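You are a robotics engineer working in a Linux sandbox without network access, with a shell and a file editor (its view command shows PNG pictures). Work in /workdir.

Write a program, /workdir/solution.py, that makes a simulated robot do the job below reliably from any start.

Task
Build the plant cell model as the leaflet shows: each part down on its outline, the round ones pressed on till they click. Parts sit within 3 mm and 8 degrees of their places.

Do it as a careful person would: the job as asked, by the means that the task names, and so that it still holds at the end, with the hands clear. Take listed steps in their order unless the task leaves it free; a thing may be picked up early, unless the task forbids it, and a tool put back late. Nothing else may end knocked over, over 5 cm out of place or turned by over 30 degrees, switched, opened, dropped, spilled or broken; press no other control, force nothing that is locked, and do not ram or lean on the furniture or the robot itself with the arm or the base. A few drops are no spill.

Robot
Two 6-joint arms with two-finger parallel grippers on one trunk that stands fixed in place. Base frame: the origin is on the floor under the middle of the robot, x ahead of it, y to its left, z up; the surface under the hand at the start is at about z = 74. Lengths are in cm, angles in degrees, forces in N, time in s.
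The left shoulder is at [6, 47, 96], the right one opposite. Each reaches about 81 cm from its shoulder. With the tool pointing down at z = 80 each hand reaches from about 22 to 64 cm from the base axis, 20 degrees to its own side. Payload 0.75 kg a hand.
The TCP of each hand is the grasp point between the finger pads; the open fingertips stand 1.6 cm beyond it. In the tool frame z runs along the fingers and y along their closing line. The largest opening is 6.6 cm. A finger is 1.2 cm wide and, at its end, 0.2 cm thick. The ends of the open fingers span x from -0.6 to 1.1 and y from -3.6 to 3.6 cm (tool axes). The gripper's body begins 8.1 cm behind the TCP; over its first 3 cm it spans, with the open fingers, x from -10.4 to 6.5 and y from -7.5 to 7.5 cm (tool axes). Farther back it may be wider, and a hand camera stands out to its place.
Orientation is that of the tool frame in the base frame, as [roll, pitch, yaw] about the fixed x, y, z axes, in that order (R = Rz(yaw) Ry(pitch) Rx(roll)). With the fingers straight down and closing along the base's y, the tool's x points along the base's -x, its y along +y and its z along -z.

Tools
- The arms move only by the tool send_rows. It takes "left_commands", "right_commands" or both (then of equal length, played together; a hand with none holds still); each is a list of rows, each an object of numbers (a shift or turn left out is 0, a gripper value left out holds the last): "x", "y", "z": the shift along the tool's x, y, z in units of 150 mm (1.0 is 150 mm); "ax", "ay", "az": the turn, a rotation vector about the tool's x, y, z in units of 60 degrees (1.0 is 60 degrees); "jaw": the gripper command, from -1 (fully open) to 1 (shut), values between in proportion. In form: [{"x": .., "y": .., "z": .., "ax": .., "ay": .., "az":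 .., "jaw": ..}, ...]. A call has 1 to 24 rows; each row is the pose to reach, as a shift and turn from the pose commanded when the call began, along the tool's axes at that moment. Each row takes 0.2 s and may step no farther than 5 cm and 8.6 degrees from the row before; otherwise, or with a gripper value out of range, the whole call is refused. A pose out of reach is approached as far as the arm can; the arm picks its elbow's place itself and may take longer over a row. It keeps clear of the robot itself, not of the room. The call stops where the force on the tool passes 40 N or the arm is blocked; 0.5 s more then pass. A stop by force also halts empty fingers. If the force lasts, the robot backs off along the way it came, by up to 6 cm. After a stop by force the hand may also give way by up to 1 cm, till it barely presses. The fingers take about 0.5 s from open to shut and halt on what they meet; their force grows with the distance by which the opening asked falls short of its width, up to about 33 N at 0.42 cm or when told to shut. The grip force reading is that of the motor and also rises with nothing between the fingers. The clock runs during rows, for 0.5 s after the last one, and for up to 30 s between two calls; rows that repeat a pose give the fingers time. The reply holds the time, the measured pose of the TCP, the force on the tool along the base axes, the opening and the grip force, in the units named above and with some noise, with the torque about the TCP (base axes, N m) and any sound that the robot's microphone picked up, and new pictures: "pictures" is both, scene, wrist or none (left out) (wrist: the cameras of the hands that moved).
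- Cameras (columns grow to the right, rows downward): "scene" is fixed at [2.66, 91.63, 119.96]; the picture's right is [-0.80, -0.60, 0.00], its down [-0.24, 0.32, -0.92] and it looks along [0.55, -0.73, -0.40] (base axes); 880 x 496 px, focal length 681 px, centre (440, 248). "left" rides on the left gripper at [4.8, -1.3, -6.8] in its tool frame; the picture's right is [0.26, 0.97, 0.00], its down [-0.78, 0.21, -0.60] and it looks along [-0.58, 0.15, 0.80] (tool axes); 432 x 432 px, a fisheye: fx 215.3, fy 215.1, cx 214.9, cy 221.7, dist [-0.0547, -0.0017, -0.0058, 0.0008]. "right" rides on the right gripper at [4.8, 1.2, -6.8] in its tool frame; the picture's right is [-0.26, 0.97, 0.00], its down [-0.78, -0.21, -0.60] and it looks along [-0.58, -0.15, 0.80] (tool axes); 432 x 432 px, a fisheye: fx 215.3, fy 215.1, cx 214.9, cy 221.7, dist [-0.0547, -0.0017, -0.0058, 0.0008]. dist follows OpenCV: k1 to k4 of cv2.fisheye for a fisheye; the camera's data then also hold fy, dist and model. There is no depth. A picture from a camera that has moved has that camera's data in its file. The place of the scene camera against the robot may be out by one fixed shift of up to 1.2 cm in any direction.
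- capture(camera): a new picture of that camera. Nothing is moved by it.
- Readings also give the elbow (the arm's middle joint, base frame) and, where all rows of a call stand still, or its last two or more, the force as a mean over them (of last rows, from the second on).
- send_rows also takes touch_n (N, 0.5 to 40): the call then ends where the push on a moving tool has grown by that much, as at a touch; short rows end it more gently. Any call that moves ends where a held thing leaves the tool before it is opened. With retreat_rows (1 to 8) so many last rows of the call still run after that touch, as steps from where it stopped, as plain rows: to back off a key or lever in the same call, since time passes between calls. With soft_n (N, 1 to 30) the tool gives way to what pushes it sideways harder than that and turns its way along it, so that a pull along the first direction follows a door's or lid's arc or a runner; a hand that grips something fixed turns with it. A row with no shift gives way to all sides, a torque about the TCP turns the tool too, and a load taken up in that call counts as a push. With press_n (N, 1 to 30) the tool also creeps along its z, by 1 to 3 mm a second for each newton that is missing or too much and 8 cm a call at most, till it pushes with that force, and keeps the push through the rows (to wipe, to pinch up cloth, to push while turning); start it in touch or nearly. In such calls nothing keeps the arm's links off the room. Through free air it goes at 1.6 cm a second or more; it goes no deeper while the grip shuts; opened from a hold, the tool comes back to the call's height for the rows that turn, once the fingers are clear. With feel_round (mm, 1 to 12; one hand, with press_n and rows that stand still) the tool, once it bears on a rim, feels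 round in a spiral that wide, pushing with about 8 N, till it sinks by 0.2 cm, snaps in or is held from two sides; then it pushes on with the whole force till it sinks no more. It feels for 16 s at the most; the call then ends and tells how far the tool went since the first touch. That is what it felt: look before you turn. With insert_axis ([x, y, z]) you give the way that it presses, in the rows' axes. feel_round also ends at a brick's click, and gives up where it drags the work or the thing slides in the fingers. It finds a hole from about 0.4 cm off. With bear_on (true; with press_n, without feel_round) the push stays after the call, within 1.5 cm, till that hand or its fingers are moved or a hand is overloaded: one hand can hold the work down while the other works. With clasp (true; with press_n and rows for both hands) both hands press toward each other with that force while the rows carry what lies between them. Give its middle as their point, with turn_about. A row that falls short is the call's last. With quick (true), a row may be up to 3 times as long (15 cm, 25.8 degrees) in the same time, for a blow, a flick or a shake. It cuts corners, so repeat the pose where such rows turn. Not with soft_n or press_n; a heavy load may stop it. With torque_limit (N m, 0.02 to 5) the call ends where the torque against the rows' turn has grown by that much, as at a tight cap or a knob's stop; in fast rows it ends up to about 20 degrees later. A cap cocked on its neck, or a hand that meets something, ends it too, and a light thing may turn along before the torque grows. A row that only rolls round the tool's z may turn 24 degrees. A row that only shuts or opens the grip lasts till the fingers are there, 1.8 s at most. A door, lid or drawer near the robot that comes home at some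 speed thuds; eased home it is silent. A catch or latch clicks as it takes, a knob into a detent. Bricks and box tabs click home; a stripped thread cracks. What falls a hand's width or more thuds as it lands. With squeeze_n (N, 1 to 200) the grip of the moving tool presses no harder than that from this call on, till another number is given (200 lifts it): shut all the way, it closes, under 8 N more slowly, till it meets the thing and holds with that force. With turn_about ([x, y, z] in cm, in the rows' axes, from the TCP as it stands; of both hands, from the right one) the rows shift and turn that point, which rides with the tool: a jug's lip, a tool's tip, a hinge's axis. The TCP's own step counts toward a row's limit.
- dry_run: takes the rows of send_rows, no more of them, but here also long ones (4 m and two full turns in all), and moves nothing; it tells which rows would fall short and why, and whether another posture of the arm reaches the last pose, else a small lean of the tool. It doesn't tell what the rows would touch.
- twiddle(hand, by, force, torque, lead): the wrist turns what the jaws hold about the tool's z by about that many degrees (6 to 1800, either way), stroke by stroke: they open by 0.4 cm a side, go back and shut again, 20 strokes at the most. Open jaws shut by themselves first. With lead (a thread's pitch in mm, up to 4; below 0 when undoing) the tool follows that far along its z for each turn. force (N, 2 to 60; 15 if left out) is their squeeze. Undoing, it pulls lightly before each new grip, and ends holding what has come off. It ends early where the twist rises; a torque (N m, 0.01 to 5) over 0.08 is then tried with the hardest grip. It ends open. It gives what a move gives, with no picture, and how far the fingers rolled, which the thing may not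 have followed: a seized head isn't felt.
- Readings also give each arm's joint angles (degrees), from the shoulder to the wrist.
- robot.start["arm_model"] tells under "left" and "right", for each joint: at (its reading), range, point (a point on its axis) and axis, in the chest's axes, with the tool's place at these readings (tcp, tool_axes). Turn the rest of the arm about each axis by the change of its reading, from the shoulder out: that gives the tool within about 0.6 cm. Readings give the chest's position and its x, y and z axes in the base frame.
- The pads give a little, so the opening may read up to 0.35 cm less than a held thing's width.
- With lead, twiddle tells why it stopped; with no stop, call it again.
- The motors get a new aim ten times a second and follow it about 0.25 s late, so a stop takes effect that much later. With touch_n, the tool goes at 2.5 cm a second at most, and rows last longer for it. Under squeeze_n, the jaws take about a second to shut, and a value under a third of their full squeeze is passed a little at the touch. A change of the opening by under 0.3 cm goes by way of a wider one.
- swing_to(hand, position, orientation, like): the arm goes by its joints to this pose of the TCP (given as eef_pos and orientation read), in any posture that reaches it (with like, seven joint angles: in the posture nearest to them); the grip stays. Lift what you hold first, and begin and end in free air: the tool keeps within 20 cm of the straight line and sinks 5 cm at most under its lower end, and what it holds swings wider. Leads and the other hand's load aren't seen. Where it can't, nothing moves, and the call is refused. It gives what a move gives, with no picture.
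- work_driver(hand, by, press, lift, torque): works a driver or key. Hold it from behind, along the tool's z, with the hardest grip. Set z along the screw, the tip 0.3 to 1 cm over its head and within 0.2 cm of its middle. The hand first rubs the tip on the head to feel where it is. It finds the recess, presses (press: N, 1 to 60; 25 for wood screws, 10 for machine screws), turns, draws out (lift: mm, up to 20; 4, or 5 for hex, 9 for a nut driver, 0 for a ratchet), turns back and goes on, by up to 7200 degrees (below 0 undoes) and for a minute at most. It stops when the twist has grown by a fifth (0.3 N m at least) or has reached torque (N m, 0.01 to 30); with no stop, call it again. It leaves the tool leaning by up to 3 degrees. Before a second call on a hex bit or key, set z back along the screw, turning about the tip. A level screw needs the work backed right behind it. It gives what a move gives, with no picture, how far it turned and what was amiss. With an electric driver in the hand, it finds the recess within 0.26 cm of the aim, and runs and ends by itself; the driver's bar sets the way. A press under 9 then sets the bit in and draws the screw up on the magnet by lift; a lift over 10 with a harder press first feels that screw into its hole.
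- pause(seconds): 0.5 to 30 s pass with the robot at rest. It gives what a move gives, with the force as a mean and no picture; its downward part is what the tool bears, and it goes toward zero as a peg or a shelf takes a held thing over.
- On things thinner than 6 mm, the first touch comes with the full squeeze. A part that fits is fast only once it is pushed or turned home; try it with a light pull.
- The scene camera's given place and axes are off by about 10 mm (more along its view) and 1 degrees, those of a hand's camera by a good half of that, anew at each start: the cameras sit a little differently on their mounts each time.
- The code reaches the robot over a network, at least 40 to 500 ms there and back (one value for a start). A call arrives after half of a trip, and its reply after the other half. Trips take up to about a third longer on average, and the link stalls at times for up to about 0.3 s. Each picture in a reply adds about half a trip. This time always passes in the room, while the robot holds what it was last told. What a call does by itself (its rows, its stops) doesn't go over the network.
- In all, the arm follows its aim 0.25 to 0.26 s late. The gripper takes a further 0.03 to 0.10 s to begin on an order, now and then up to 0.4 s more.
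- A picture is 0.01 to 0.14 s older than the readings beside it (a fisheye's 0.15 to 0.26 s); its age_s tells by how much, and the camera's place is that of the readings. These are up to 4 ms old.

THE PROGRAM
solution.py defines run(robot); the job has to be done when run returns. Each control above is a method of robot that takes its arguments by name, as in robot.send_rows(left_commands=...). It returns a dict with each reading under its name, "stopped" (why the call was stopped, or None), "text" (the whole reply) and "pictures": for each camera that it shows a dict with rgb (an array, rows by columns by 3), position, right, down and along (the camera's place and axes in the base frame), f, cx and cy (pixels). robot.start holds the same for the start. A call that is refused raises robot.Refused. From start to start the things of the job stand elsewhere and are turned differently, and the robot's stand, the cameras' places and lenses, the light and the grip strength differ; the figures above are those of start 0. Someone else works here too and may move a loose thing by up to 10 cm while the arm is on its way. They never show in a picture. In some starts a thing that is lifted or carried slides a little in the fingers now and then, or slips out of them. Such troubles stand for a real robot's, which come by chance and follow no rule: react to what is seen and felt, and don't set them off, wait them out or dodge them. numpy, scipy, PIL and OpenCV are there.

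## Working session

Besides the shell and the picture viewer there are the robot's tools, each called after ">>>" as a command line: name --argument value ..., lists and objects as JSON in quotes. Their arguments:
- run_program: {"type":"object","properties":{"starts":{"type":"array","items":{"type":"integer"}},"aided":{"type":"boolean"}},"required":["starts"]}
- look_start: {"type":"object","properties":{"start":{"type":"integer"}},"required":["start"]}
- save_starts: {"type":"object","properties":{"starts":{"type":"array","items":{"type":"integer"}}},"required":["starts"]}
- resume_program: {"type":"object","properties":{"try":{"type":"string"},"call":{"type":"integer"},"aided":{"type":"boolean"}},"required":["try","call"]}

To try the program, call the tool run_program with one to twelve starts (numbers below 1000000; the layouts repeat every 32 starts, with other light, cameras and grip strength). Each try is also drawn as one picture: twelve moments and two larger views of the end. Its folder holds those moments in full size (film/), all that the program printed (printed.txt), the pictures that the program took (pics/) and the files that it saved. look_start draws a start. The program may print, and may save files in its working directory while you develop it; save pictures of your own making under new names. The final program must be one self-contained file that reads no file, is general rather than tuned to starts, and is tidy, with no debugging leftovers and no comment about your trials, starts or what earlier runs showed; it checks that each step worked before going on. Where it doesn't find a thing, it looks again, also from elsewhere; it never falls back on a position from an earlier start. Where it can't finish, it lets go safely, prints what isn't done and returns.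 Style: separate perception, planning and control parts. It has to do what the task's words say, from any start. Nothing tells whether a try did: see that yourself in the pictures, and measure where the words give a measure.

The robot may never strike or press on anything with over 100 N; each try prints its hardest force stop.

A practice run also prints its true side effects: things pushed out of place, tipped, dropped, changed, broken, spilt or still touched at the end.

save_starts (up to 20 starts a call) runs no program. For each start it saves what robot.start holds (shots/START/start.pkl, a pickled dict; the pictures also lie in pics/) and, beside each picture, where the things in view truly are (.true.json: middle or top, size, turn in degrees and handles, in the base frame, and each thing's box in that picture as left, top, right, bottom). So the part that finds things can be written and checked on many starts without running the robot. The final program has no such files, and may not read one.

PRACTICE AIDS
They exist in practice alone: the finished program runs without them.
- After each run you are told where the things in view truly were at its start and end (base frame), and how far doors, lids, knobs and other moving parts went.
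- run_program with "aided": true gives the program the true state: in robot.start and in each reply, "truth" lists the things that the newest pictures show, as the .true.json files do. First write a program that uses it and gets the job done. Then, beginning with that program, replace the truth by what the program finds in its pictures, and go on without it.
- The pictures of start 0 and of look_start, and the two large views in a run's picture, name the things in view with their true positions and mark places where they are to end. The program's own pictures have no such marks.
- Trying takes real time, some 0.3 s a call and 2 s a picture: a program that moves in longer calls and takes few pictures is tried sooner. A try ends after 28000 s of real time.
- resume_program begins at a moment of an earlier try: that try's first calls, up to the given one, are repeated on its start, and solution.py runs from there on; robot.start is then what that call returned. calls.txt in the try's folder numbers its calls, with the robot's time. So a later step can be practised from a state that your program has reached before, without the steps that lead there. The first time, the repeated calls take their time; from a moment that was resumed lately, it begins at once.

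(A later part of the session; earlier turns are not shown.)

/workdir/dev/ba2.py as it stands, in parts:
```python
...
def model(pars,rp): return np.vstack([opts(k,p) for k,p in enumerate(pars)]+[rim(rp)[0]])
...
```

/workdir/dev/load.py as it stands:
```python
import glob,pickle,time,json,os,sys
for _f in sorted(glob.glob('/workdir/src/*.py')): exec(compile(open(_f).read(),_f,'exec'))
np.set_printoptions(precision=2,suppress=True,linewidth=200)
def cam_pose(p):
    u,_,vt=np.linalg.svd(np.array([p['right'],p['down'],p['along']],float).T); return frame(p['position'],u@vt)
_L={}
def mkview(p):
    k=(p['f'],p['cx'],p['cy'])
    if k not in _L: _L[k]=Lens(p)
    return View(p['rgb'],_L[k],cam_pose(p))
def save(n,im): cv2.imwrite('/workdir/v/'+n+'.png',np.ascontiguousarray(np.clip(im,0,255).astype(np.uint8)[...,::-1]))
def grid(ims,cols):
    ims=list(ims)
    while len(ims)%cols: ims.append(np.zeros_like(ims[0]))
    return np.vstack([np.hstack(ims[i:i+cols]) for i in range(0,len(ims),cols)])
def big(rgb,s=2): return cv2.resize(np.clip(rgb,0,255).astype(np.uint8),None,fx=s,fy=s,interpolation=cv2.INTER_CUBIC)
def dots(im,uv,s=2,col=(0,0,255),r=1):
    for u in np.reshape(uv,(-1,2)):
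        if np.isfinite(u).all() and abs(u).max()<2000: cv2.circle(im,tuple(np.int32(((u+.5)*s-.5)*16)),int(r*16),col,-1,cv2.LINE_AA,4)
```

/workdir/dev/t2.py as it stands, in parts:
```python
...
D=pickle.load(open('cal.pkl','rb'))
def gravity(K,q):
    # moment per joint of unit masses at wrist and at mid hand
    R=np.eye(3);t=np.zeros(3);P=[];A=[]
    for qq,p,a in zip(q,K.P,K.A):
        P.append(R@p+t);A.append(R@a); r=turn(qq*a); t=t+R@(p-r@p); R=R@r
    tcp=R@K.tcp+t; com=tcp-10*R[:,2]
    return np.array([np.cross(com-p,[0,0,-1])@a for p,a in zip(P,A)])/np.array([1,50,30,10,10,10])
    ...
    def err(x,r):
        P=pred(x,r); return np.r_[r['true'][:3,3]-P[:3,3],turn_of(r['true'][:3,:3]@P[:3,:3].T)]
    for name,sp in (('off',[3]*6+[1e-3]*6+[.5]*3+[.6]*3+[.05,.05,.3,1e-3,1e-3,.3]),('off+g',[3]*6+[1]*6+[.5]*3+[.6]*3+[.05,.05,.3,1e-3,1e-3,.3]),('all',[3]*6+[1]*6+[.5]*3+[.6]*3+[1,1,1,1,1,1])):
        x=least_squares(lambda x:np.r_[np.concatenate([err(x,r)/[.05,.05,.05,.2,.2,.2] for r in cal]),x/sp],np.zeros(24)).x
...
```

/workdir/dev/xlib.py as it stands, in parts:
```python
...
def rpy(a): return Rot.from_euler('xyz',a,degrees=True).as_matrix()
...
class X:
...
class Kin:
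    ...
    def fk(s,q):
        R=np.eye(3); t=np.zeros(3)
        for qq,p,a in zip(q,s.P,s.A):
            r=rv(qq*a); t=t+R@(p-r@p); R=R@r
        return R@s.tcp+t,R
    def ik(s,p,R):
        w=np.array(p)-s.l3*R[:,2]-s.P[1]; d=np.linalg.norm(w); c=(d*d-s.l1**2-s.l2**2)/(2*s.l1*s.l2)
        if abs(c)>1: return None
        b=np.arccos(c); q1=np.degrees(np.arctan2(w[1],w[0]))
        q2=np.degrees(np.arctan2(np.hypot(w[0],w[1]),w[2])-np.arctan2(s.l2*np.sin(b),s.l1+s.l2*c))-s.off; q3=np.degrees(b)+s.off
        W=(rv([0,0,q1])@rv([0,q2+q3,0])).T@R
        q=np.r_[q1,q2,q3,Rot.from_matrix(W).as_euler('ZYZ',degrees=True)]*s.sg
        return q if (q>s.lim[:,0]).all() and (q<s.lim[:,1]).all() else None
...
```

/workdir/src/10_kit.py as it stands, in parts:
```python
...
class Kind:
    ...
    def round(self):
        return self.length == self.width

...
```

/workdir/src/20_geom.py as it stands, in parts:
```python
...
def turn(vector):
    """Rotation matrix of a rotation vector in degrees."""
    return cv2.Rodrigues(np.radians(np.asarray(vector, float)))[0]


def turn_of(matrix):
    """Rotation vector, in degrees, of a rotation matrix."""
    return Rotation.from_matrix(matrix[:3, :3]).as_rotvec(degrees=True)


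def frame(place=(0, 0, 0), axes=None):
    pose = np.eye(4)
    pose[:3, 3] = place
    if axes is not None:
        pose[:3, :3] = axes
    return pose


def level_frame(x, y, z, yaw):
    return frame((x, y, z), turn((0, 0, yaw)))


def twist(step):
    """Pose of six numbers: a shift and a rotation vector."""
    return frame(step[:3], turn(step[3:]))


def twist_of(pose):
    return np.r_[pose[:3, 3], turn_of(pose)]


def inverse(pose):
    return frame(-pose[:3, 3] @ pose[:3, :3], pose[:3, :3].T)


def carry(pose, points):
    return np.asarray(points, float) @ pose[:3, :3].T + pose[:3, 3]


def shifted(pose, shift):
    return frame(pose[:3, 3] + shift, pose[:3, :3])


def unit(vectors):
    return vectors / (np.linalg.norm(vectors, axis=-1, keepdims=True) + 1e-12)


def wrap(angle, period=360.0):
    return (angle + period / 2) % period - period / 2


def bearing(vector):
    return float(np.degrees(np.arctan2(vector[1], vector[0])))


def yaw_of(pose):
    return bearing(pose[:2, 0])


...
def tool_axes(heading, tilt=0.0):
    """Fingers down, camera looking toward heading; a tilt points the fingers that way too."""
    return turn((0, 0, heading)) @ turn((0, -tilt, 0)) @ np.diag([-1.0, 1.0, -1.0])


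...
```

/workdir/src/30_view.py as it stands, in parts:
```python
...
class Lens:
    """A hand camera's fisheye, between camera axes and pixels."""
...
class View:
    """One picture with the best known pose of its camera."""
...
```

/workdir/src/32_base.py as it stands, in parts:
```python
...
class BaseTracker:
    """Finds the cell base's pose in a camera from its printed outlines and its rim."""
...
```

```bash
cd /workdir/dev; python3 - <<'E'
s=open('t2.py').read()
s=s[:s.index("    for name,sp")]+'''    sp=[3]*6+[1]*6+[.5,.5,1]+[.6]*3+[.05,.05,.3,1e-3,1e-3,.3]
    x=least_squares(lambda x:np.r_[np.concatenate([err(x,r)/[.05,.05,.05,.2,.2,.2] for r in cal]),x/sp],np.zeros(24),loss='cauchy').x
    print(st,h,'off',x[:6],'g',x[6:12],'mnt',x[12:18],'w',x[18:])
    if h=='right' or st==35:
        for i,r in enumerate(cal):
            if abs(err(x,r)[:3]).max()>.1 and st!=11: print('   ',i,err(x,r),r['q'])
'''
exec(s)
E
```

```text
mount [  4.71  -1.28  -6.79 -31.16 -23.95  72.37] [0.04 0.04 0.03 0.06 0.04 0.05]
11 left off [ 0.03 -0.56 -0.99  1.99 -0.01  2.39] g [-0.    0.36  0.25  1.37  0.69  0.  ] mnt [ 0.41 -0.04  1.5   0.44  0.17  0.01] w [-0.    0.21  0.23 -0.    0.    0.6 ]
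mount [  4.79   1.3   -6.78 -25.72 -33.36 100.78] [0.07 0.07 0.07 0.06 0.06 0.08]
11 right off [ 1.36 -0.3  -0.25 -2.45 -1.33  1.27] g [ 0.    0.52 -0.12  1.76  0.97  0.  ] mnt [-0.23 -0.51  0.79 -0.3   0.33  0.38] w [-0.   -0.07 -0.02  0.    0.   -0.09]
3 left off [-0.03  0.26 -0.44  1.5  -0.76 -1.02] g [ 0.   -0.06  0.05  0.06 -0.11  0.  ] mnt [ 0.27  0.13  0.47  0.36 -0.45 -0.23] w [-0.01 -0.15  0.08  0.   -0.    0.7 ]
3 right off [ 0.16 -0.15 -0.6   1.34 -1.09 -2.98] g [-0.   -0.07  0.49 -0.13 -0.22  0.  ] mnt [ 0.06 -0.01 -0.01  0.02  0.1  -0.01] w [-0.   -0.28  0.02  0.    0.   -0.26]
    13 [-0.11  0.35 -0.8   0.51 -0.13 -0.09] [ 17.14  43.59  60.93  19.9   74.65 -81.56]
35 left off [-0.04  0.22 -0.44  1.62 -0.54 -0.66] g [-0.    0.07 -0.17 -0.12  0.13  0.  ] mnt [-0.45  0.85 -0.18 -0.18  0.73  0.44] w [-0.01 -0.15  0.    0.   -0.    0.76]
    13 [ 0.12 -0.31 -0.41 -0.23  0.01 -0.05] [ 16.3   42.47  62.98  20.01  73.47 -81.96]
35 right off [ 0.18  0.28 -0.84  1.46 -1.02 -3.07] g [ 0.   -0.06  0.23 -0.09 -0.08  0.  ] mnt [-0.02  0.4  -1.19 -0.08  0.12  0.01] w [-0.   -0.52  0.21  0.    0.   -0.15]
    1 [-0.24  0.1  -0.28  0.04 -0.24 -0.04] [ 46.4   -6.18 130.91  -0.54  32.4    0.54]
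    2 [ 0.02  0.18  0.01 -0.16  0.2   0.29] [ 40.74 -24.36 155.55  -1.57  15.32   1.66]
    10 [ 0.07  0.02  0.13  0.33 -0.    0.07] [ 70.27  45.16  65.98 -19.83  64.68  73.64]
    13 [-0.53  1.   -1.75  1.29 -0.4  -0.46] [ 17.24  43.22  61.57  19.77  74.22 -81.52]
```

```bash
cd /workdir/dev
python3 - <<'E'
from load import *
L=pickle.load(open('../runs/004_start1/log.pkl','rb'))
ims=[]
for t,a,r in L:
    if t=='jaw' and a[1]['left_commands'][0]['jaw'] in (1,0.5,0,-1):
        im=(r['pictures']['left']['rgb']/255.)**.55*255
        ims.append(big(im[130:400,60:380],2.6))
save('a',grid(ims,2))
E
```

```text
(no output)
```

View /workdir/v/a.png

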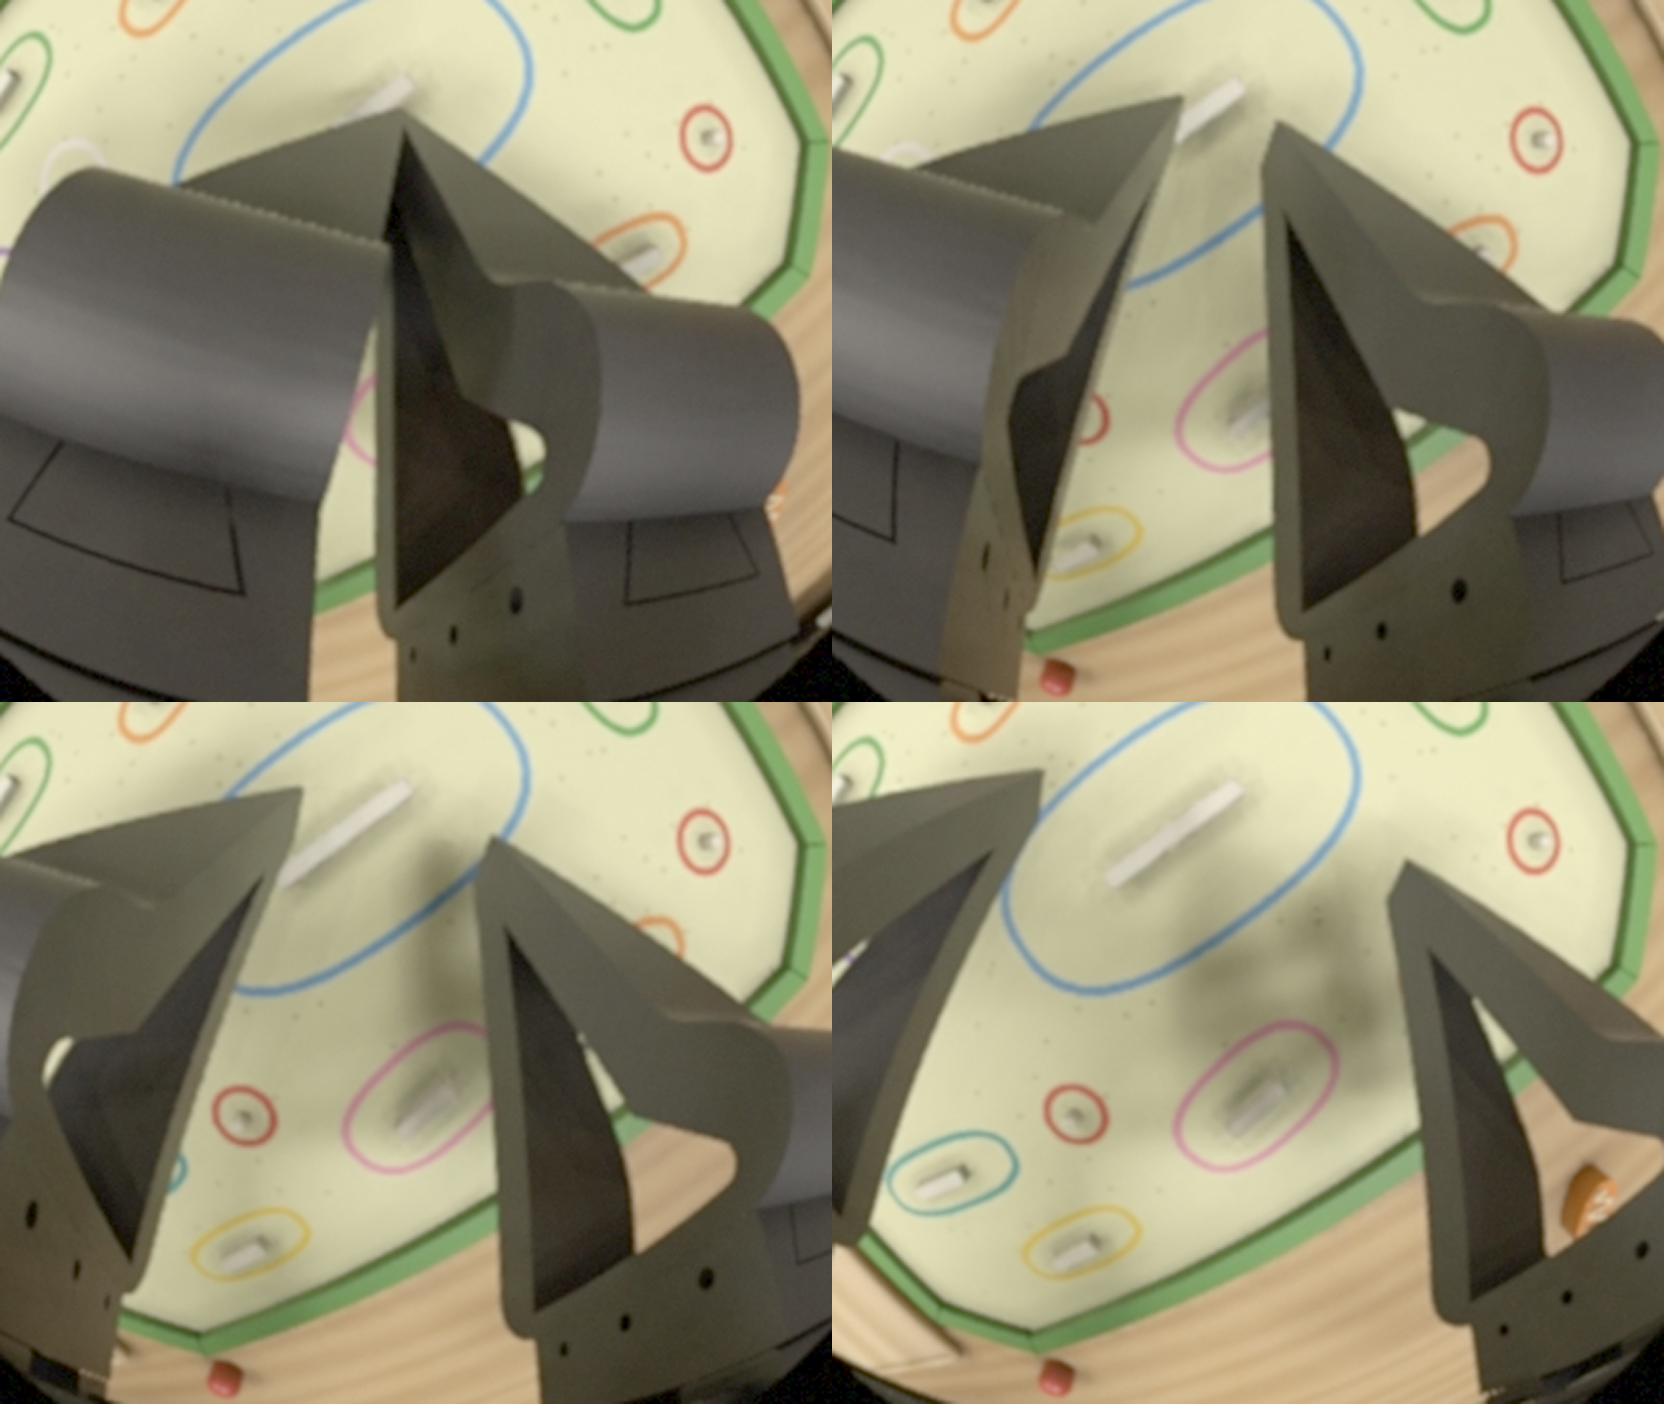

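```bash
cd /workdir/dev; cat > t3.py <<'E'
from load import *
from xlib import Kin,rpy,q6
exec(open('t2.py').read().split("for st,")[0].split("import Kin,rpy,q6")[1])
rows=[]
for st,(s0,TB,rec) in D.items():
  L=pickle.load(open(f'../runs/005_start{st}/log.pkl','rb')); cm={}; i=0
  for tag,a,r in L:
      if a and a[0]=='swing_to': cm[a[1]['hand']]=(a[1]['position'],rpy(a[1]['orientation']))
      if a and a[0]=='capture': rec[i]['cmd']=cm[a[1]['camera']]; i+=1
  for h in('left','right'):
    K=Kin(s0,h); rr=[r for r in rec if r['h']==h]
    Ms=[inverse(frame(r['r'][h+'_eef_pos'],rpy(r['r'][h+'_orientation'])))@r['read'] for r in rr]
    M=frame(np.mean([m[:3,3] for m in Ms],0),Rotation.from_matrix([m[:3,:3] for m in Ms]).mean().as_matrix())
    for k,r in enumerate(rr):
        T=r['read']@inverse(M); r['q']=K.ik(T[:3,3],T[:3,:3]); r['g']=gravity(K,r['q']); r['qc']=K.ik(*r['cmd']); r['lag']=r['q']-r['qc']
        if 0<k<15: rows.append(np.r_[np.sign(r['qc']-rr[k-1]['qc'])*(abs(r['qc']-rr[k-1]['qc'])>3),r['g'],r['lag']])
    cal=[r for k,r in enumerate(rr) if k not in(1,2,13)]
    def pred(x,r): return twist(x[18:24])@frame(*K.fk(r['q']+x[:6]+x[6:12]*r['g']+x[24:30]*(r['lag']-r['g']*[0,1.35,.3,0,0,0])))@M@twist(x[12:18])
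    def err(x,r):
        P=pred(x,r); return np.r_[r['true'][:3,3]-P[:3,3],turn_of(r['true'][:3,:3]@P[:3,:3].T)]
    sp=[3]*6+[1]*6+[.5,.5,1]+[.6]*3+[.05,.05,.3,1e-3,1e-3,.3]+[1,.2,.5,.5,1,.5]
    x=least_squares(lambda x:np.r_[np.concatenate([err(x,r)/[.05,.05,.05,.1,.1,.1] for r in cal]),x/sp],np.zeros(30),loss='soft_l1').x
    print(st,h,np.array([err(x,r) for r in cal]).std(0),'off',x[:6],'g',x[6:12],'mnt',x[12:18],'c',x[24:])
A=np.array(rows)
for j in range(6):
    for s in(1,-1):
        m=A[:,j]==s; X=np.c_[np.ones(m.sum()),A[m,6+j]]; c=np.linalg.lstsq(X,A[m,12+j],rcond=1e-3)[0]; print(j,s,m.sum(),c,round((A[m,12+j]-X@c).std(),2),np.percentile(A[m,6+j],[0,50,100]))
E
python3 t3.py
```

```text
11 left [0.08 0.08 0.07 0.14 0.19 0.3 ] off [-0.11 -1.12  0.26  2.08 -0.01  2.2 ] g [-0.    0.62 -0.87  0.81  0.66  0.  ] mnt [0.38 0.24 1.12 0.43 0.21 0.02] c [0.5  0.03 0.25 0.38 0.53 0.36]
11 right [0.12 0.11 0.07 0.12 0.27 0.4 ] off [ 1.24 -1.28 -0.63 -2.44 -0.21  1.33] g [-0.    1.04 -0.51  0.96  0.49  0.  ] mnt [-0.25 -0.54  0.8  -0.27  0.35  0.37] c [1.15 0.05 0.24 0.83 0.44 1.21]
3 left [0.02 0.02 0.02 0.05 0.06 0.03] off [ 0.06  0.25 -0.55  1.55 -0.64 -1.02] g [ 0.    0.25 -0.28 -0.11 -0.2  -0.  ] mnt [ 0.26  0.13  0.48  0.37 -0.44 -0.27] c [ 0.04 -0.    0.   -0.1   0.    0.02]
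3 right [0.03 0.02 0.04 0.08 0.07 0.05] off [ 0.03 -0.78  0.32  1.32 -1.22 -2.95] g [ 0.    0.16  0.06 -0.03 -0.14 -0.  ] mnt [ 0.05  0.07 -0.11  0.04  0.13 -0.02] c [-0.03 -0.01 -0.02  0.11  0.03  0.06]
35 left [0.02 0.02 0.02 0.06 0.08 0.08] off [ 0.01  0.21 -0.37  1.61 -0.47 -0.42] g [ 0.    0.24 -0.52 -0.03  0.05  0.  ] mnt [-0.44  0.83 -0.17 -0.16  0.63  0.52] c [ 0.1  -0.    0.07  0.09  0.07  0.04]
35 right [0.02 0.02 0.05 0.08 0.06 0.08] off [-0.05 -0.78  0.65  1.45 -1.26 -3.14] g [-0.    0.23 -0.35  0.52 -0.3   0.  ] mnt [-0.03  0.52 -1.36 -0.04  0.18  0.02] c [ 0.05 -0.02  0.09 -0.24  0.35  0.  ]
0 1 24 [-0.17  0.  ] 0.08 [0. 0. 0.]
0 -1 42 [0.16 0.  ] 0.12 [0. 0. 0.]
1 1 24 [-0.63  0.9 ] 0.11 [0.83 1.07 1.24]
1 -1 29 [0.02 2.7 ] 0.17 [0.36 0.96 1.09]
2 1 31 [ 0.27 -0.45] 0.29 [0.8  0.94 0.98]
2 -1 38 [ 0.87 -0.2 ] 0.33 [0.84 0.97 1.16]
3 1 12 [-0.41 -0.19] 0.07 [-0.32 -0.27 -0.23]
3 -1 12 [0.1  0.92] 0.13 [-0.    0.14  0.29]
4 1 30 [-0.14 -0.41] 0.27 [-0.02 -0.01  0.05]
4 -1 42 [0.2  0.51] 0.25 [-0.05  0.39  0.59]
5 1 36 [-0.26  0.  ] 0.2 [-0. -0.  0.]
5 -1 20 [0.14 0.  ] 0.18 [-0.  0.  0.]
```

```bash
cd /workdir/dev; cat > t4.py <<'E'
from load import *
from xlib import Kin,rpy,q6
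# stiffness: tau = J^T w  against (cmd-read)
def jac(K,q):
    R=np.eye(3);t=np.zeros(3);P=[];A=[]
    for qq,p,a in zip(q,K.P,K.A):
        P.append(R@p+t);A.append(R@a); r=turn(qq*a); t=t+R@(p-r@p); R=R@r
    tcp=R@K.tcp+t; P=np.array(P);A=np.array(A)
    g=lambda c:np.einsum('ij,ij->i',np.cross(c-P,[0,0,-1]),A)/100
    return np.c_[np.cross(A,tcp-P)/100,A],g(tcp-10*R[:,2]),g(P[4]),g(P[2])
for st in (11,3,35):
  L=pickle.load(open(f'../runs/005_start{st}/log.pkl','rb')); K={h:Kin(L[0][2],h) for h in('left','right')}; cm={}; D=[]
  for tag,a,r in L:
      if a and a[0]=='swing_to': h=a[1]['hand']; cm[h]=(a[1]['position'],rpy(a[1]['orientation']))
      elif not(a and a[0] in('send_rows','pause') and tag!='up'): continue
      q=K[h].ik(r[h+'_eef_pos'],rpy(r[h+'_orientation'])); qc=K[h].ik(*cm[h]); J,g,gw,ge=jac(K[h],q)
      D.append(np.r_[q-qc,J@np.r_[r[h+'_wrist_force'],r[h+'_wrist_torque']],g,gw,ge])
  D=np.array(D)
  for j in range(6):
      X=np.c_[D[:,6+j],D[:,12+j]] if j!=1 else np.c_[D[:,7],D[:,13],D[:,25]]
      c=np.linalg.lstsq(X,D[:,j],rcond=1e-3)[0]; print(st,j,'deg/Nm, deg/m',c,round((D[:,j]-X@c).std(),2),'tau range',np.percentile(D[:,6+j],[5,95]))
E
python3 t4.py
```

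```text
11 0 deg/Nm, deg/m [0.03 0.  ] 0.16 tau range [-0.71  0.72]
11 1 deg/Nm, deg/m [ 0.18  3.81 -2.82] 0.97 tau range [-1.58  1.96]
11 2 deg/Nm, deg/m [0.11 1.12] 0.21 tau range [-4.62  4.47]
11 3 deg/Nm, deg/m [ 0.15 12.  ] 0.2 tau range [-0.33  0.22]
11 4 deg/Nm, deg/m [-0.03 10.24] 0.24 tau range [-3.61  2.9 ]
11 5 deg/Nm, deg/m [ 2.03 -0.  ] 0.25 tau range [-0.06  0.07]
3 0 deg/Nm, deg/m [0.04 0.  ] 0.17 tau range [-0.78  0.79]
3 1 deg/Nm, deg/m [-0.26  4.63 -3.86] 0.96 tau range [-0.95  2.26]
3 2 deg/Nm, deg/m [0.1  1.06] 0.24 tau range [-4.97  5.22]
3 3 deg/Nm, deg/m [-0.09 12.93] 0.21 tau range [-0.28  0.3 ]
3 4 deg/Nm, deg/m [-0.03  9.72] 0.27 tau range [-4.11  3.35]
3 5 deg/Nm, deg/m [2.82 0.  ] 0.34 tau range [-0.07  0.05]
35 0 deg/Nm, deg/m [0.04 0.  ] 0.17 tau range [-0.52  0.94]
35 1 deg/Nm, deg/m [-0.15  4.36 -3.94] 0.97 tau range [-0.97  2.17]
35 2 deg/Nm, deg/m [0.11 1.15] 0.24 tau range [-4.97  5.17]
35 3 deg/Nm, deg/m [-0.23 13.77] 0.16 tau range [-0.18  0.25]
35 4 deg/Nm, deg/m [-0.01  9.21] 0.27 tau range [-4.11  3.25]
35 5 deg/Nm, deg/m [1.24 0.  ] 0.28 tau range [-0.05  0.06]
```

```bash
cd /workdir/src; cat > 50_kin.py <<'E'
# ======================================================================
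# The arms' geometry and its calibration
# ======================================================================

class Kinematics:
    """One arm's geometry as its motors read it."""

    def __init__(self, model, chest):
        upright, points, axes, limits = np.eye(4), [], [], []
        for angle, point, axis, span in zip(model["at"], model["point"], model["axis"], model["range"]):
            if any(axis):
                points.append(carry(upright, point) + chest)
                axes.append(np.round(upright[:3, :3] @ axis))
                limits.append(span)
                upright = upright @ self._about(np.array(point), -angle * unit(np.array(axis)))
        self.points, self.axes, self.limits = np.array(points), np.array(axes), np.array(limits)
        self.tip = carry(upright, model["tcp"]) + chest
        self.shoulder = self.points[1]
        upper = self.points[2] - self.shoulder
        self.upper_arm, self.crank = np.hypot(upper[0], upper[2]), bearing((upper[2], upper[0]))
        self.forearm = self.points[4, 2] - self.points[2, 2]
        self.hand = self.tip[2] - self.points[4, 2]

    @staticmethod
    def _about(point, vector):
        axes = turn(vector)
        return frame(point - axes @ point, axes)

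    def chain(self, joints):
        """The tool's pose, and a point and the axis of each joint."""
        pose, points, axes = np.eye(4), [], []
        for angle, point, axis in zip(joints, self.points, self.axes):
            points.append(carry(pose, point))
            axes.append(pose[:3, :3] @ axis)
            pose = pose @ self._about(point, angle * axis)
        return pose @ frame(self.tip), np.array(points), np.array(axes)

    def forward(self, joints):
        return self.chain(joints)[0]

    def wrist_distance(self, pose):
        return float(np.linalg.norm(pose[:3, 3] - self.hand * pose[:3, 2] - self.shoulder))

    def inverse(self, pose):
        """Joint angles of a pose, elbow up; the arm is stretched toward a pose out of reach."""
        wrist = pose[:3, 3] - self.hand * pose[:3, 2] - self.shoulder
        a, b = self.upper_arm, self.forearm
        bend = np.arccos(np.clip((wrist @ wrist - a * a - b * b) / (2 * a * b), -1, 1))
        waist = bearing(wrist)
        lift = bearing((wrist[2], np.hypot(*wrist[:2]))) - bearing((a + b * np.cos(bend), b * np.sin(bend)))
        rest = (turn((0, 0, waist)) @ turn((0, lift + np.degrees(bend), 0))).T @ pose[:3, :3]
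        hand = Rotation.from_matrix(rest).as_euler("ZYZ", degrees=True)
        return np.r_[waist, lift - self.crank, np.degrees(bend) + self.crank, hand] * self.axes.sum(1)

    def jacobian(self, joints):
        """Shift (cm) and turn (degrees) of the tool per degree of each joint."""
        pose, points, axes = self.chain(joints)
        return np.c_[np.radians(np.cross(axes, pose[:3, 3] - points)), axes].T

    def leverage(self, joints):
        """The lever of the hand's weight about each joint, about 1 when stretched out."""
        pose, points, axes = self.chain(joints)
        middle = pose[:3, 3] - self.hand / 2 * pose[:3, 2]
        return (np.cross(middle - points, (0, 0, -1)) * axes).sum(1) / (1, 50, 30, 10, 10, 10)


class Calibration:
    """Where a hand and its camera truly are for given readings, learnt from sights of the level cell base."""

    SPREAD = np.r_[0.7, 1.0, 1.0, 3.0, 2.0, 3.0,
                   1e-3, 0.4, 0.4, 0.5, 0.5, 1e-3,
                   0.5, 0.5, 0.9, 0.6, 0.6, 0.6]

    def __init__(self, kinematics, mount):
        self.kinematics, self.given_mount = kinematics, mount
        self.values = np.zeros(18)
        self.sights = []
        self.fingers = None

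    @property
    def mount(self):
        return self.given_mount @ twist(self.values[12:])

    def bias(self, joints):
        return self.values[:6] + self.values[6:12] * self.kinematics.leverage(joints)

    def tool(self, joints):
        return self.kinematics.forward(joints + self.bias(joints))

    def joints(self, tool):
        true = self.kinematics.inverse(tool)
        return true - self.bias(true)

    def add_sight(self, joints, base_in_camera, series=None):
        """Sights of one series show the base at one place; any other tells only height and lean."""
        self.sights.append((joints, self.kinematics.leverage(joints), base_in_camera, series))

    def _misses(self, values):
        mount, misses, firsts = self.given_mount @ twist(values[12:]), [], {}
        for joints, leverage, base_in_camera, series in self.sights:
            base = self.kinematics.forward(joints + values[:6] + values[6:12] * leverage) @ mount @ base_in_camera
            misses += [(base[2, 3] - TABLE_Z - FLOOR_HEIGHT) / 0.12, *(np.degrees(base[:2, 2]) / 0.25)]
            if series is not None:
                firsts.setdefault(series, []).append(base)
        for bases in firsts.values():
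            places = np.array([[*base[:2, 3], yaw_of(inverse(bases[0]) @ base)] for base in bases])
            misses += list(((places - places.mean(0)) / (0.15, 0.15, 0.35)).ravel())
        if self.fingers is not None:
            seen, weights = self.fingers
            misses += list(weights @ twist_of(mount @ seen))
        return np.array(misses)

    def solve(self):
        for _ in range(3):
            misses = self._misses(self.values)
            jacobian = np.stack([(self._misses(self.values + 1e-4 * step) - misses) * 1e4 for step in np.eye(18)], 1)
            trust = 1 / np.sqrt(1 + np.square(misses / 2))
            normal = jacobian.T @ (jacobian * trust[:, None]) + np.diag(self.SPREAD ** -2)
            self.values -= np.linalg.solve(normal, jacobian.T @ (trust * misses) + self.values / self.SPREAD ** 2)


E
cat > 70_arm.py <<'E'
# ======================================================================
# Control: one arm
# ======================================================================

class Arm:
    """Moves one hand between true poses, allowing for the sag and friction of its joints."""

    SAG = np.array([0.0, 1.45, 0.28, 0.9, 0.9, 0.0])
    FRICTION = np.array([0.18, 0.33, 0.55, 0.25, 0.30, 0.20])
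    LOADED_FRICTION = np.array([0.0, 0.9, 0.0, 0.0, 0.0, 0.0])
    WIDEST = 6.6
    ROWS_PER_CALL = 24

    def __init__(self, robot, side):
        start, picture = robot.start, robot.start["pictures"][side]
        self.robot, self.side = robot, side
        self.kinematics = Kinematics(start["arm_model"][side], np.array(start["chest position"]))
        self.lens = Lens(picture)
        self.gains = np.ones(3)
        self._note(start)
        left, _, right = np.linalg.svd(np.array([picture["right"], picture["down"], picture["along"]]).T)
        self.calibration = Calibration(self.kinematics, inverse(self.read_pose) @ frame(picture["position"], left @ right))
        self.aim, self.aim_known = self.read_pose, False

    def _note(self, reply):
        axes = Rotation.from_euler("xyz", reply[self.side + "_orientation"], degrees=True).as_matrix()
        self.read_pose = frame(reply[self.side + "_eef_pos"], axes)
        self.joints = self.kinematics.inverse(self.read_pose)
        if self.joints[2] < 35:
            self.joints = np.delete(reply[self.side + "_joint angles"], 2)
        self.gap = reply[self.side + "_finger_gap"]
        self.force = np.array(reply[self.side + "_wrist_force"])
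        self.reply = reply

    @property
    def tool(self):
        return self.calibration.tool(self.joints)

    def look(self):
        picture = self.robot.capture(camera=self.side)["pictures"][self.side]
        return View(picture["rgb"] * self.gains, self.lens, self.tool @ self.calibration.mount)

    def _sag(self, joints):
        leverage = self.kinematics.leverage(joints)
        return self.SAG * leverage, self.FRICTION + self.LOADED_FRICTION * abs(leverage)

    def _play(self, commands, gap=None, **options):
        """Sends commanded joint angles as rows; False if the robot stopped on the way."""
        poses = []
        for pose in map(self.kinematics.forward, commands):
            last = poses[-1] if poses else self.aim
            step = twist_of(inverse(last) @ pose)
            count = int(max(np.linalg.norm(step[:3]) / 4.9, np.linalg.norm(step[3:]) / 8.5)) + 1
            poses += [last @ twist(step * k / count) for k in range(1, count + 1)]
        for first in range(0, len(poses), self.ROWS_PER_CALL):
            batch, rows = poses[first:first + self.ROWS_PER_CALL], []
            for pose in batch:
                step = twist_of(inverse(self.aim) @ pose) / (15, 15, 15, 60, 60, 60)
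                rows.append(dict(zip(("x", "y", "z", "ax", "ay", "az"), map(float, step))))
                if gap is not None:
                    rows[-1]["jaw"] = float(np.clip(1 - 2 * gap / self.WIDEST, -1, 1))
            self._note(self.robot.send_rows(**{self.side + "_commands": rows}, **options))
            self.aim = batch[-1]
            if self.reply["stopped"]:
                self.aim, self.aim_known = self.kinematics.forward(self.joints - self._sag(self.joints)[0]), False
                return False
        return True

    def follow(self, path, gap=None, settle=2, **options):
        """Goes through joint angles, each joint led by its friction, and eases the lead off at the end."""
        commands, last = [], self.joints
        for joints in path:
            sag, friction = self._sag(joints)
            commands.append(joints - sag + friction * np.clip((joints - last) / 0.04, -1, 1))
            last = joints
        return self._play(commands + commands[-1:] * settle + [last - sag], gap, **options)

    def line(self, start, end, step):
        shift, swing = end[:3, 3] - start[:3, 3], turn_of(end[:3, :3] @ start[:3, :3].T)
        count = int(max(np.linalg.norm(shift) / step, np.linalg.norm(swing) / 7.5)) + 1
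        return [self.calibration.joints(frame(start[:3, 3] + shift * k / count, turn(swing * k / count) @ start[:3, :3]))
                for k in range(1, count + 1)]

    def move(self, pose, step=2.0, gap=None, **options):
        return self.follow(self.line(self.tool, pose, step), gap, **options)

    def swing(self, pose):
        """Goes by the joints through free air; afterwards the commanded pose is known again."""
        joints = self.calibration.joints(pose)
        command = joints - self._sag(joints)[0]
        aim = self.kinematics.forward(command)
        self._note(self.robot.swing_to(
            hand=self.side, position=aim[:3, 3].tolist(), like=np.insert(command, 2, 0).tolist(),
            orientation=Rotation.from_matrix(aim[:3, :3]).as_euler("xyz", degrees=True).tolist()))
        self.aim, self.aim_known = aim, not self.reply["stopped"]
        return self.aim_known

    def grip(self, gap, **options):
        return self._play([self.kinematics.inverse(self.aim)], gap, **options)


E
cd ..; cat > dev/devlib.py <<'E'
# ---- development only ----
import pickle, time, sys
np.set_printoptions(precision=2,suppress=True,linewidth=220)
class Rec:
    def __init__(s,robot): s._r=robot; s.start=robot.start; s.Refused=robot.Refused; s.log=[('start',None,robot.start)]; s.tag=None; s.f=open('log.txt','w',buffering=1); s.truth=robot.start.get('truth'); s.t0=time.time(); s.extra=[]
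    def __getattr__(s,n):
        f=getattr(s._r,n)
        def g(**k):
            r=f(**k); s.log.append((s.tag,(n,k),r))
            if r.get('truth'): s.truth=r['truth']
            snd=[l for l in r['text'].split('\n') if not l.startswith(('clock','left','right','chest','taken')) and l.strip()]
            if r.get('stopped') or snd: s.p('   !',len(s.log)-1,n,r.get('stopped'),[x[:200] for x in snd])
            return r
        return g
    def p(s,*a): print(*a,file=s.f)
    def save(s): pickle.dump(s.log,open('log.pkl','wb')); pickle.dump(s.extra,open('extra.pkl','wb')); s.p('real time',round(time.time()-s.t0))
    def things(s,name): return [t for t in s.truth if name in t['name']]
def radial(arm,p): return bearing(np.asarray(p)[:2]-arm.kinematics.shoulder[:2])
def calibrate(R,arm,tr,TB):
    sg=1 if arm.side=='left' else -1; c=TB[:3,3]*[1,1,0]
    for dx,dy,z,hd,tilt in [(-5,8,90,0,0),(0,-2,85,0,30),(-7,4,84,100,0),(-2,2,86,-140,-20),(0,8,84,-70,0)]:
        p=c+[dx,dy*sg,z]; T=frame(p,tool_axes(radial(arm,p)+hd*sg,tilt)); arm.swing(T); arm.move(T); R.tag='cal'; v=arm.look(); f=tr.fit(v,inverse(v.pose)@TB,rough=True)
        arm.calibration.add_sight(arm.joints,f.pose,0); arm.calibration.solve(); R.p('cal',f.outline_hits,f.rim_hits,twist_of(inverse(T)@arm.tool),arm.calibration.values)
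    return v.pose,arm.tool@arm.calibration.mount@f.pose
E
cat > dev/e3.py <<'E'
def run(robot):
    R=Rec(robot); tr=BaseTracker(); A={h:Arm(R,h) for h in('left','right')}
    truth=list(R.truth); B=R.things('cell base')[0]; TB=level_frame(*B['centre'][:2],76.1,B['yaw'])
    def park(h): A[h].swing(frame((28,35*(1 if h=='left' else -1),100),tool_axes(0)))
    def go(a,T,gap=None):
        if a.tool[2,3]<83: a.move(frame([*a.tool[:2,3],84],a.tool[:3,:3]))
        a.swing(frame([*T[:2,3],max(84,T[2,3])],T[:3,:3])); a.move(T,gap=gap)
    def shot(a,tag,**k):
        R.tag=tag; v=a.look(); R.extra.append(dict(tag=tag,i=len(R.log)-1,h=a.side,tool=a.tool,cam=v.pose,mount=a.calibration.mount,gap=a.gap,**k)); R.tag=None; return v
    try:
        off={}
        for h in('right','left'):
            a=A[h]; park('left' if h=='right' else 'right')
            _,Bs=calibrate(R,a,tr,TB); off[h]=Bs@inverse(TB); R.p('base seen',twist_of(off[h]))
            for g in(0.05,1.6,3.3,6.6): a.grip(g); shot(a,'jaw')
        for h,name,kind,si,show in [('left','teal',TEAL,4,1),('left','nucleus',NUCLEUS,12,1),('left','nucleolus',NUCLEOLUS,13,1),('left','yellow',YELLOW,3,0),('left','mito',MITO,6,0),('left','chloro',CHLORO,9,0),('right','vesicle',VESICLE,2,0),('right','golgi',GOLGI,5,0),('right','vacuole',VACUOLE,14,0)]:
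            a=A[h]; o=A['left' if h=='right' else 'right']
            if name=='vesicle': park('left')
            t=min([t for t in truth if name in t['name']],key=lambda t:np.linalg.norm(np.array(t['centre'])-a.kinematics.shoulder))
            P=off[h]@level_frame(*t['centre'][:2],t['foot_top_z'][0],t['yaw']); rad=radial(a,P[:3,3])
            hd=rad if kind.round else rad+wrap(yaw_of(P)-rad,180)
            G=frame(P[:3,3]+[0,0,1.6+.35],tool_axes(hd)); R.p('==',name,t['centre'],t['yaw'])
            go(a,shifted(G,(0,0,4)),gap=min(6.6,kind.width+2.2)); shot(a,'above',kind=kind.name,P=P)
            a.move(G,step=1); R.p('at',twist_of(inverse(G)@a.tool)); a.move(G); R.p('at',twist_of(inverse(G)@a.tool)); shot(a,'around',kind=kind.name,P=P)
            held=inverse(a.tool)@P
            a.grip(0); R.p('gap',a.gap,a.reply[h+'_finger_force']); shot(a,'gripped',kind=kind.name,P=P)
            held[1,3]=0
            if show:
                a.move(shifted(a.tool,(0,0,10))); a.swing(frame((36,6,93),tool_axes(-75,75))); o.swing(frame((38,-3,90),tool_axes(100,48))); shot(o,'under'); park(o.side)
                a.swing(frame((38,15,92),tool_axes(-45)))
            S=off[h]@TB@SLOTS[si].pose; rad=radial(a,S[:3,3]); hd2=rad if kind.round else rad+wrap(yaw_of(S)-rad,180)
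            held=frame(held[:3,3]); T=frame(S[:3,3],tool_axes(hd2))@inverse(held)
            go(a,shifted(T,(0,0,1.2)))
            for it in range(3):
                v=shot(a,'hover',kind=kind.name,held=held,slot=si); f=tr.fit(v,inverse(v.pose)@off[h]@TB); S=v.pose@f.pose@SLOTS[si].pose
                T=frame(S[:3,3],tool_axes(hd2))@inverse(held); R.p('hover err',a.tool[:3,3]-T[:3,3],f.outline_hits,f.rim_hits)
                if it<2 and np.linalg.norm(a.tool[:2,3]-T[:2,3])>.05: a.move(shifted(T,(0,0,1.2))); R.p('   moved',a.tool[:3,3]-T[:3,3])
                else: break
            a.move(shifted(T,(0,0,-.2)),step=.3); R.p('down',a.tool[:3,3]-T[:3,3],a.force); shot(a,'down',kind=kind.name,held=held,slot=si)
            q=a.joints.copy(); sag,fr=a._sag(q); J=a.kinematics.jacobian(q)
            for F in(5,10,20):
                tau=-F*J[2]/np.radians(1)/100; c=q-sag+fr*[0,1,0,0,0,0]+tau/np.array([.75,4.6,4,.17,.65,.18])
                a._play([c]*3); R.p('press',F,a.tool[:3,3]-T[:3,3],a.force,a.joints-q)
                if not kind.round: break
            shot(a,'pressed',kind=kind.name,held=held,slot=si)
            a._play([a.joints-sag]*2); a.grip(min(6.6,kind.width+.8)); a.move(shifted(a.tool,(0,0,5))); shot(a,'after',kind=kind.name,slot=si)
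            tt=min(R.things(name),key=lambda t:np.linalg.norm(np.array(t['centre'])-S[:3,3])); B=R.things('cell base')[0]
            R.p('truth',carry(inverse(level_frame(*B['centre'][:2],74,B['yaw'])@SLOTS[si].pose),tt['centre']),tt['yaw'],tt['tilt'],tt['foot_top_z'],B['centre'],B['yaw'])
    finally:
        R.save()
E
cat src/*.py dev/devlib.py dev/e3.py > solution.py
```

```text
(no output)
```

>>> run_program --starts '[11]' --aided true

```text
start 11: the program ran to its end; ended at 332 s after 288 calls; force stops 0; side effects: none; picture: runs/006_start11/film.png
truly, at the start (base frame, cm): cell base middle [39.7, -1.0, 75.3], turned -90.0 degrees; blue vacuole middle [57.0, -36.5, 75.9], turned -5.0 degrees; green chloroplast middle [55.2, -23.6, 75.5], turned -143.0 degrees; green chloroplast middle [52.1, 19.0, 75.5], turned -157.0 degrees; green chloroplast middle [49.3, -19.6, 74.9], turned -10.0 degrees; orange mitochondrion middle [42.1, 21.1, 75.5], turned -165.0 degrees; orange mitochondrion middle [48.0, -47.8, 74.9], turned 165.0 degrees; orange mitochondrion middle [49.2, 32.1, 75.5], turned 80.0 degrees; pink golgi body middle [24.6, -33.4, 74.9], turned 175.0 degrees; teal reticulum middle [43.4, 33.2, 75.5], turned -70.0 degrees; yellow reticulum middle [42.0, 46.5, 74.9], turned 117.0 degrees; purple nucleus middle [60.6, 34.9, 76.0], turned 92.0 degrees; red vesicle middle [49.2, -26.3, 75.5], turned -90.0 degrees; white starch grain middle [66.8, -31.7, 75.0], turned 108.0 degrees; black nucleolus middle [46.9, 20.6, 75.4], turned -43.0 degrees; parts board middle [52.0, 27.5, 74.5], turned -90.0 degrees
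truly, at the end (base frame, cm): cell base middle [39.7, -1.0, 75.3], turned -90.0 degrees; blue vacuole middle [39.5, -4.2, 77.3], turned 90.0 degrees; green chloroplast middle [55.2, -23.6, 75.5], turned -143.0 degrees; green chloroplast middle [45.0, 4.1, 76.9], turned 88.0 degrees; green chloroplast middle [49.3, -19.6, 74.9], turned -10.0 degrees; orange mitochondrion middle [47.4, 8.2, 77.4], turned 119.0 degrees; orange mitochondrion middle [48.0, -47.8, 74.9], turned 165.0 degrees; orange mitochondrion middle [52.8, 32.9, 75.5], turned 61.0 degrees; pink golgi body middle [33.0, -1.8, 76.9], turned -80.0 degrees; teal reticulum middle [36.1, 7.8, 76.9], turned -98.0 degrees; yellow reticulum middle [32.0, 5.6, 76.9], turned 89.0 degrees; purple nucleus middle [63.3, 30.8, 76.0], turned 20.0 degrees; red vesicle middle [34.1, -12.0, 76.9], turned -66.0 degrees; white starch grain middle [66.8, -31.7, 75.0], turned 108.0 degrees; black nucleolus middle [41.5, 7.2, 77.2], turned -64.0 degrees; parts board middle [52.0, -31.5, 74.5], turned -90.0 degrees
```

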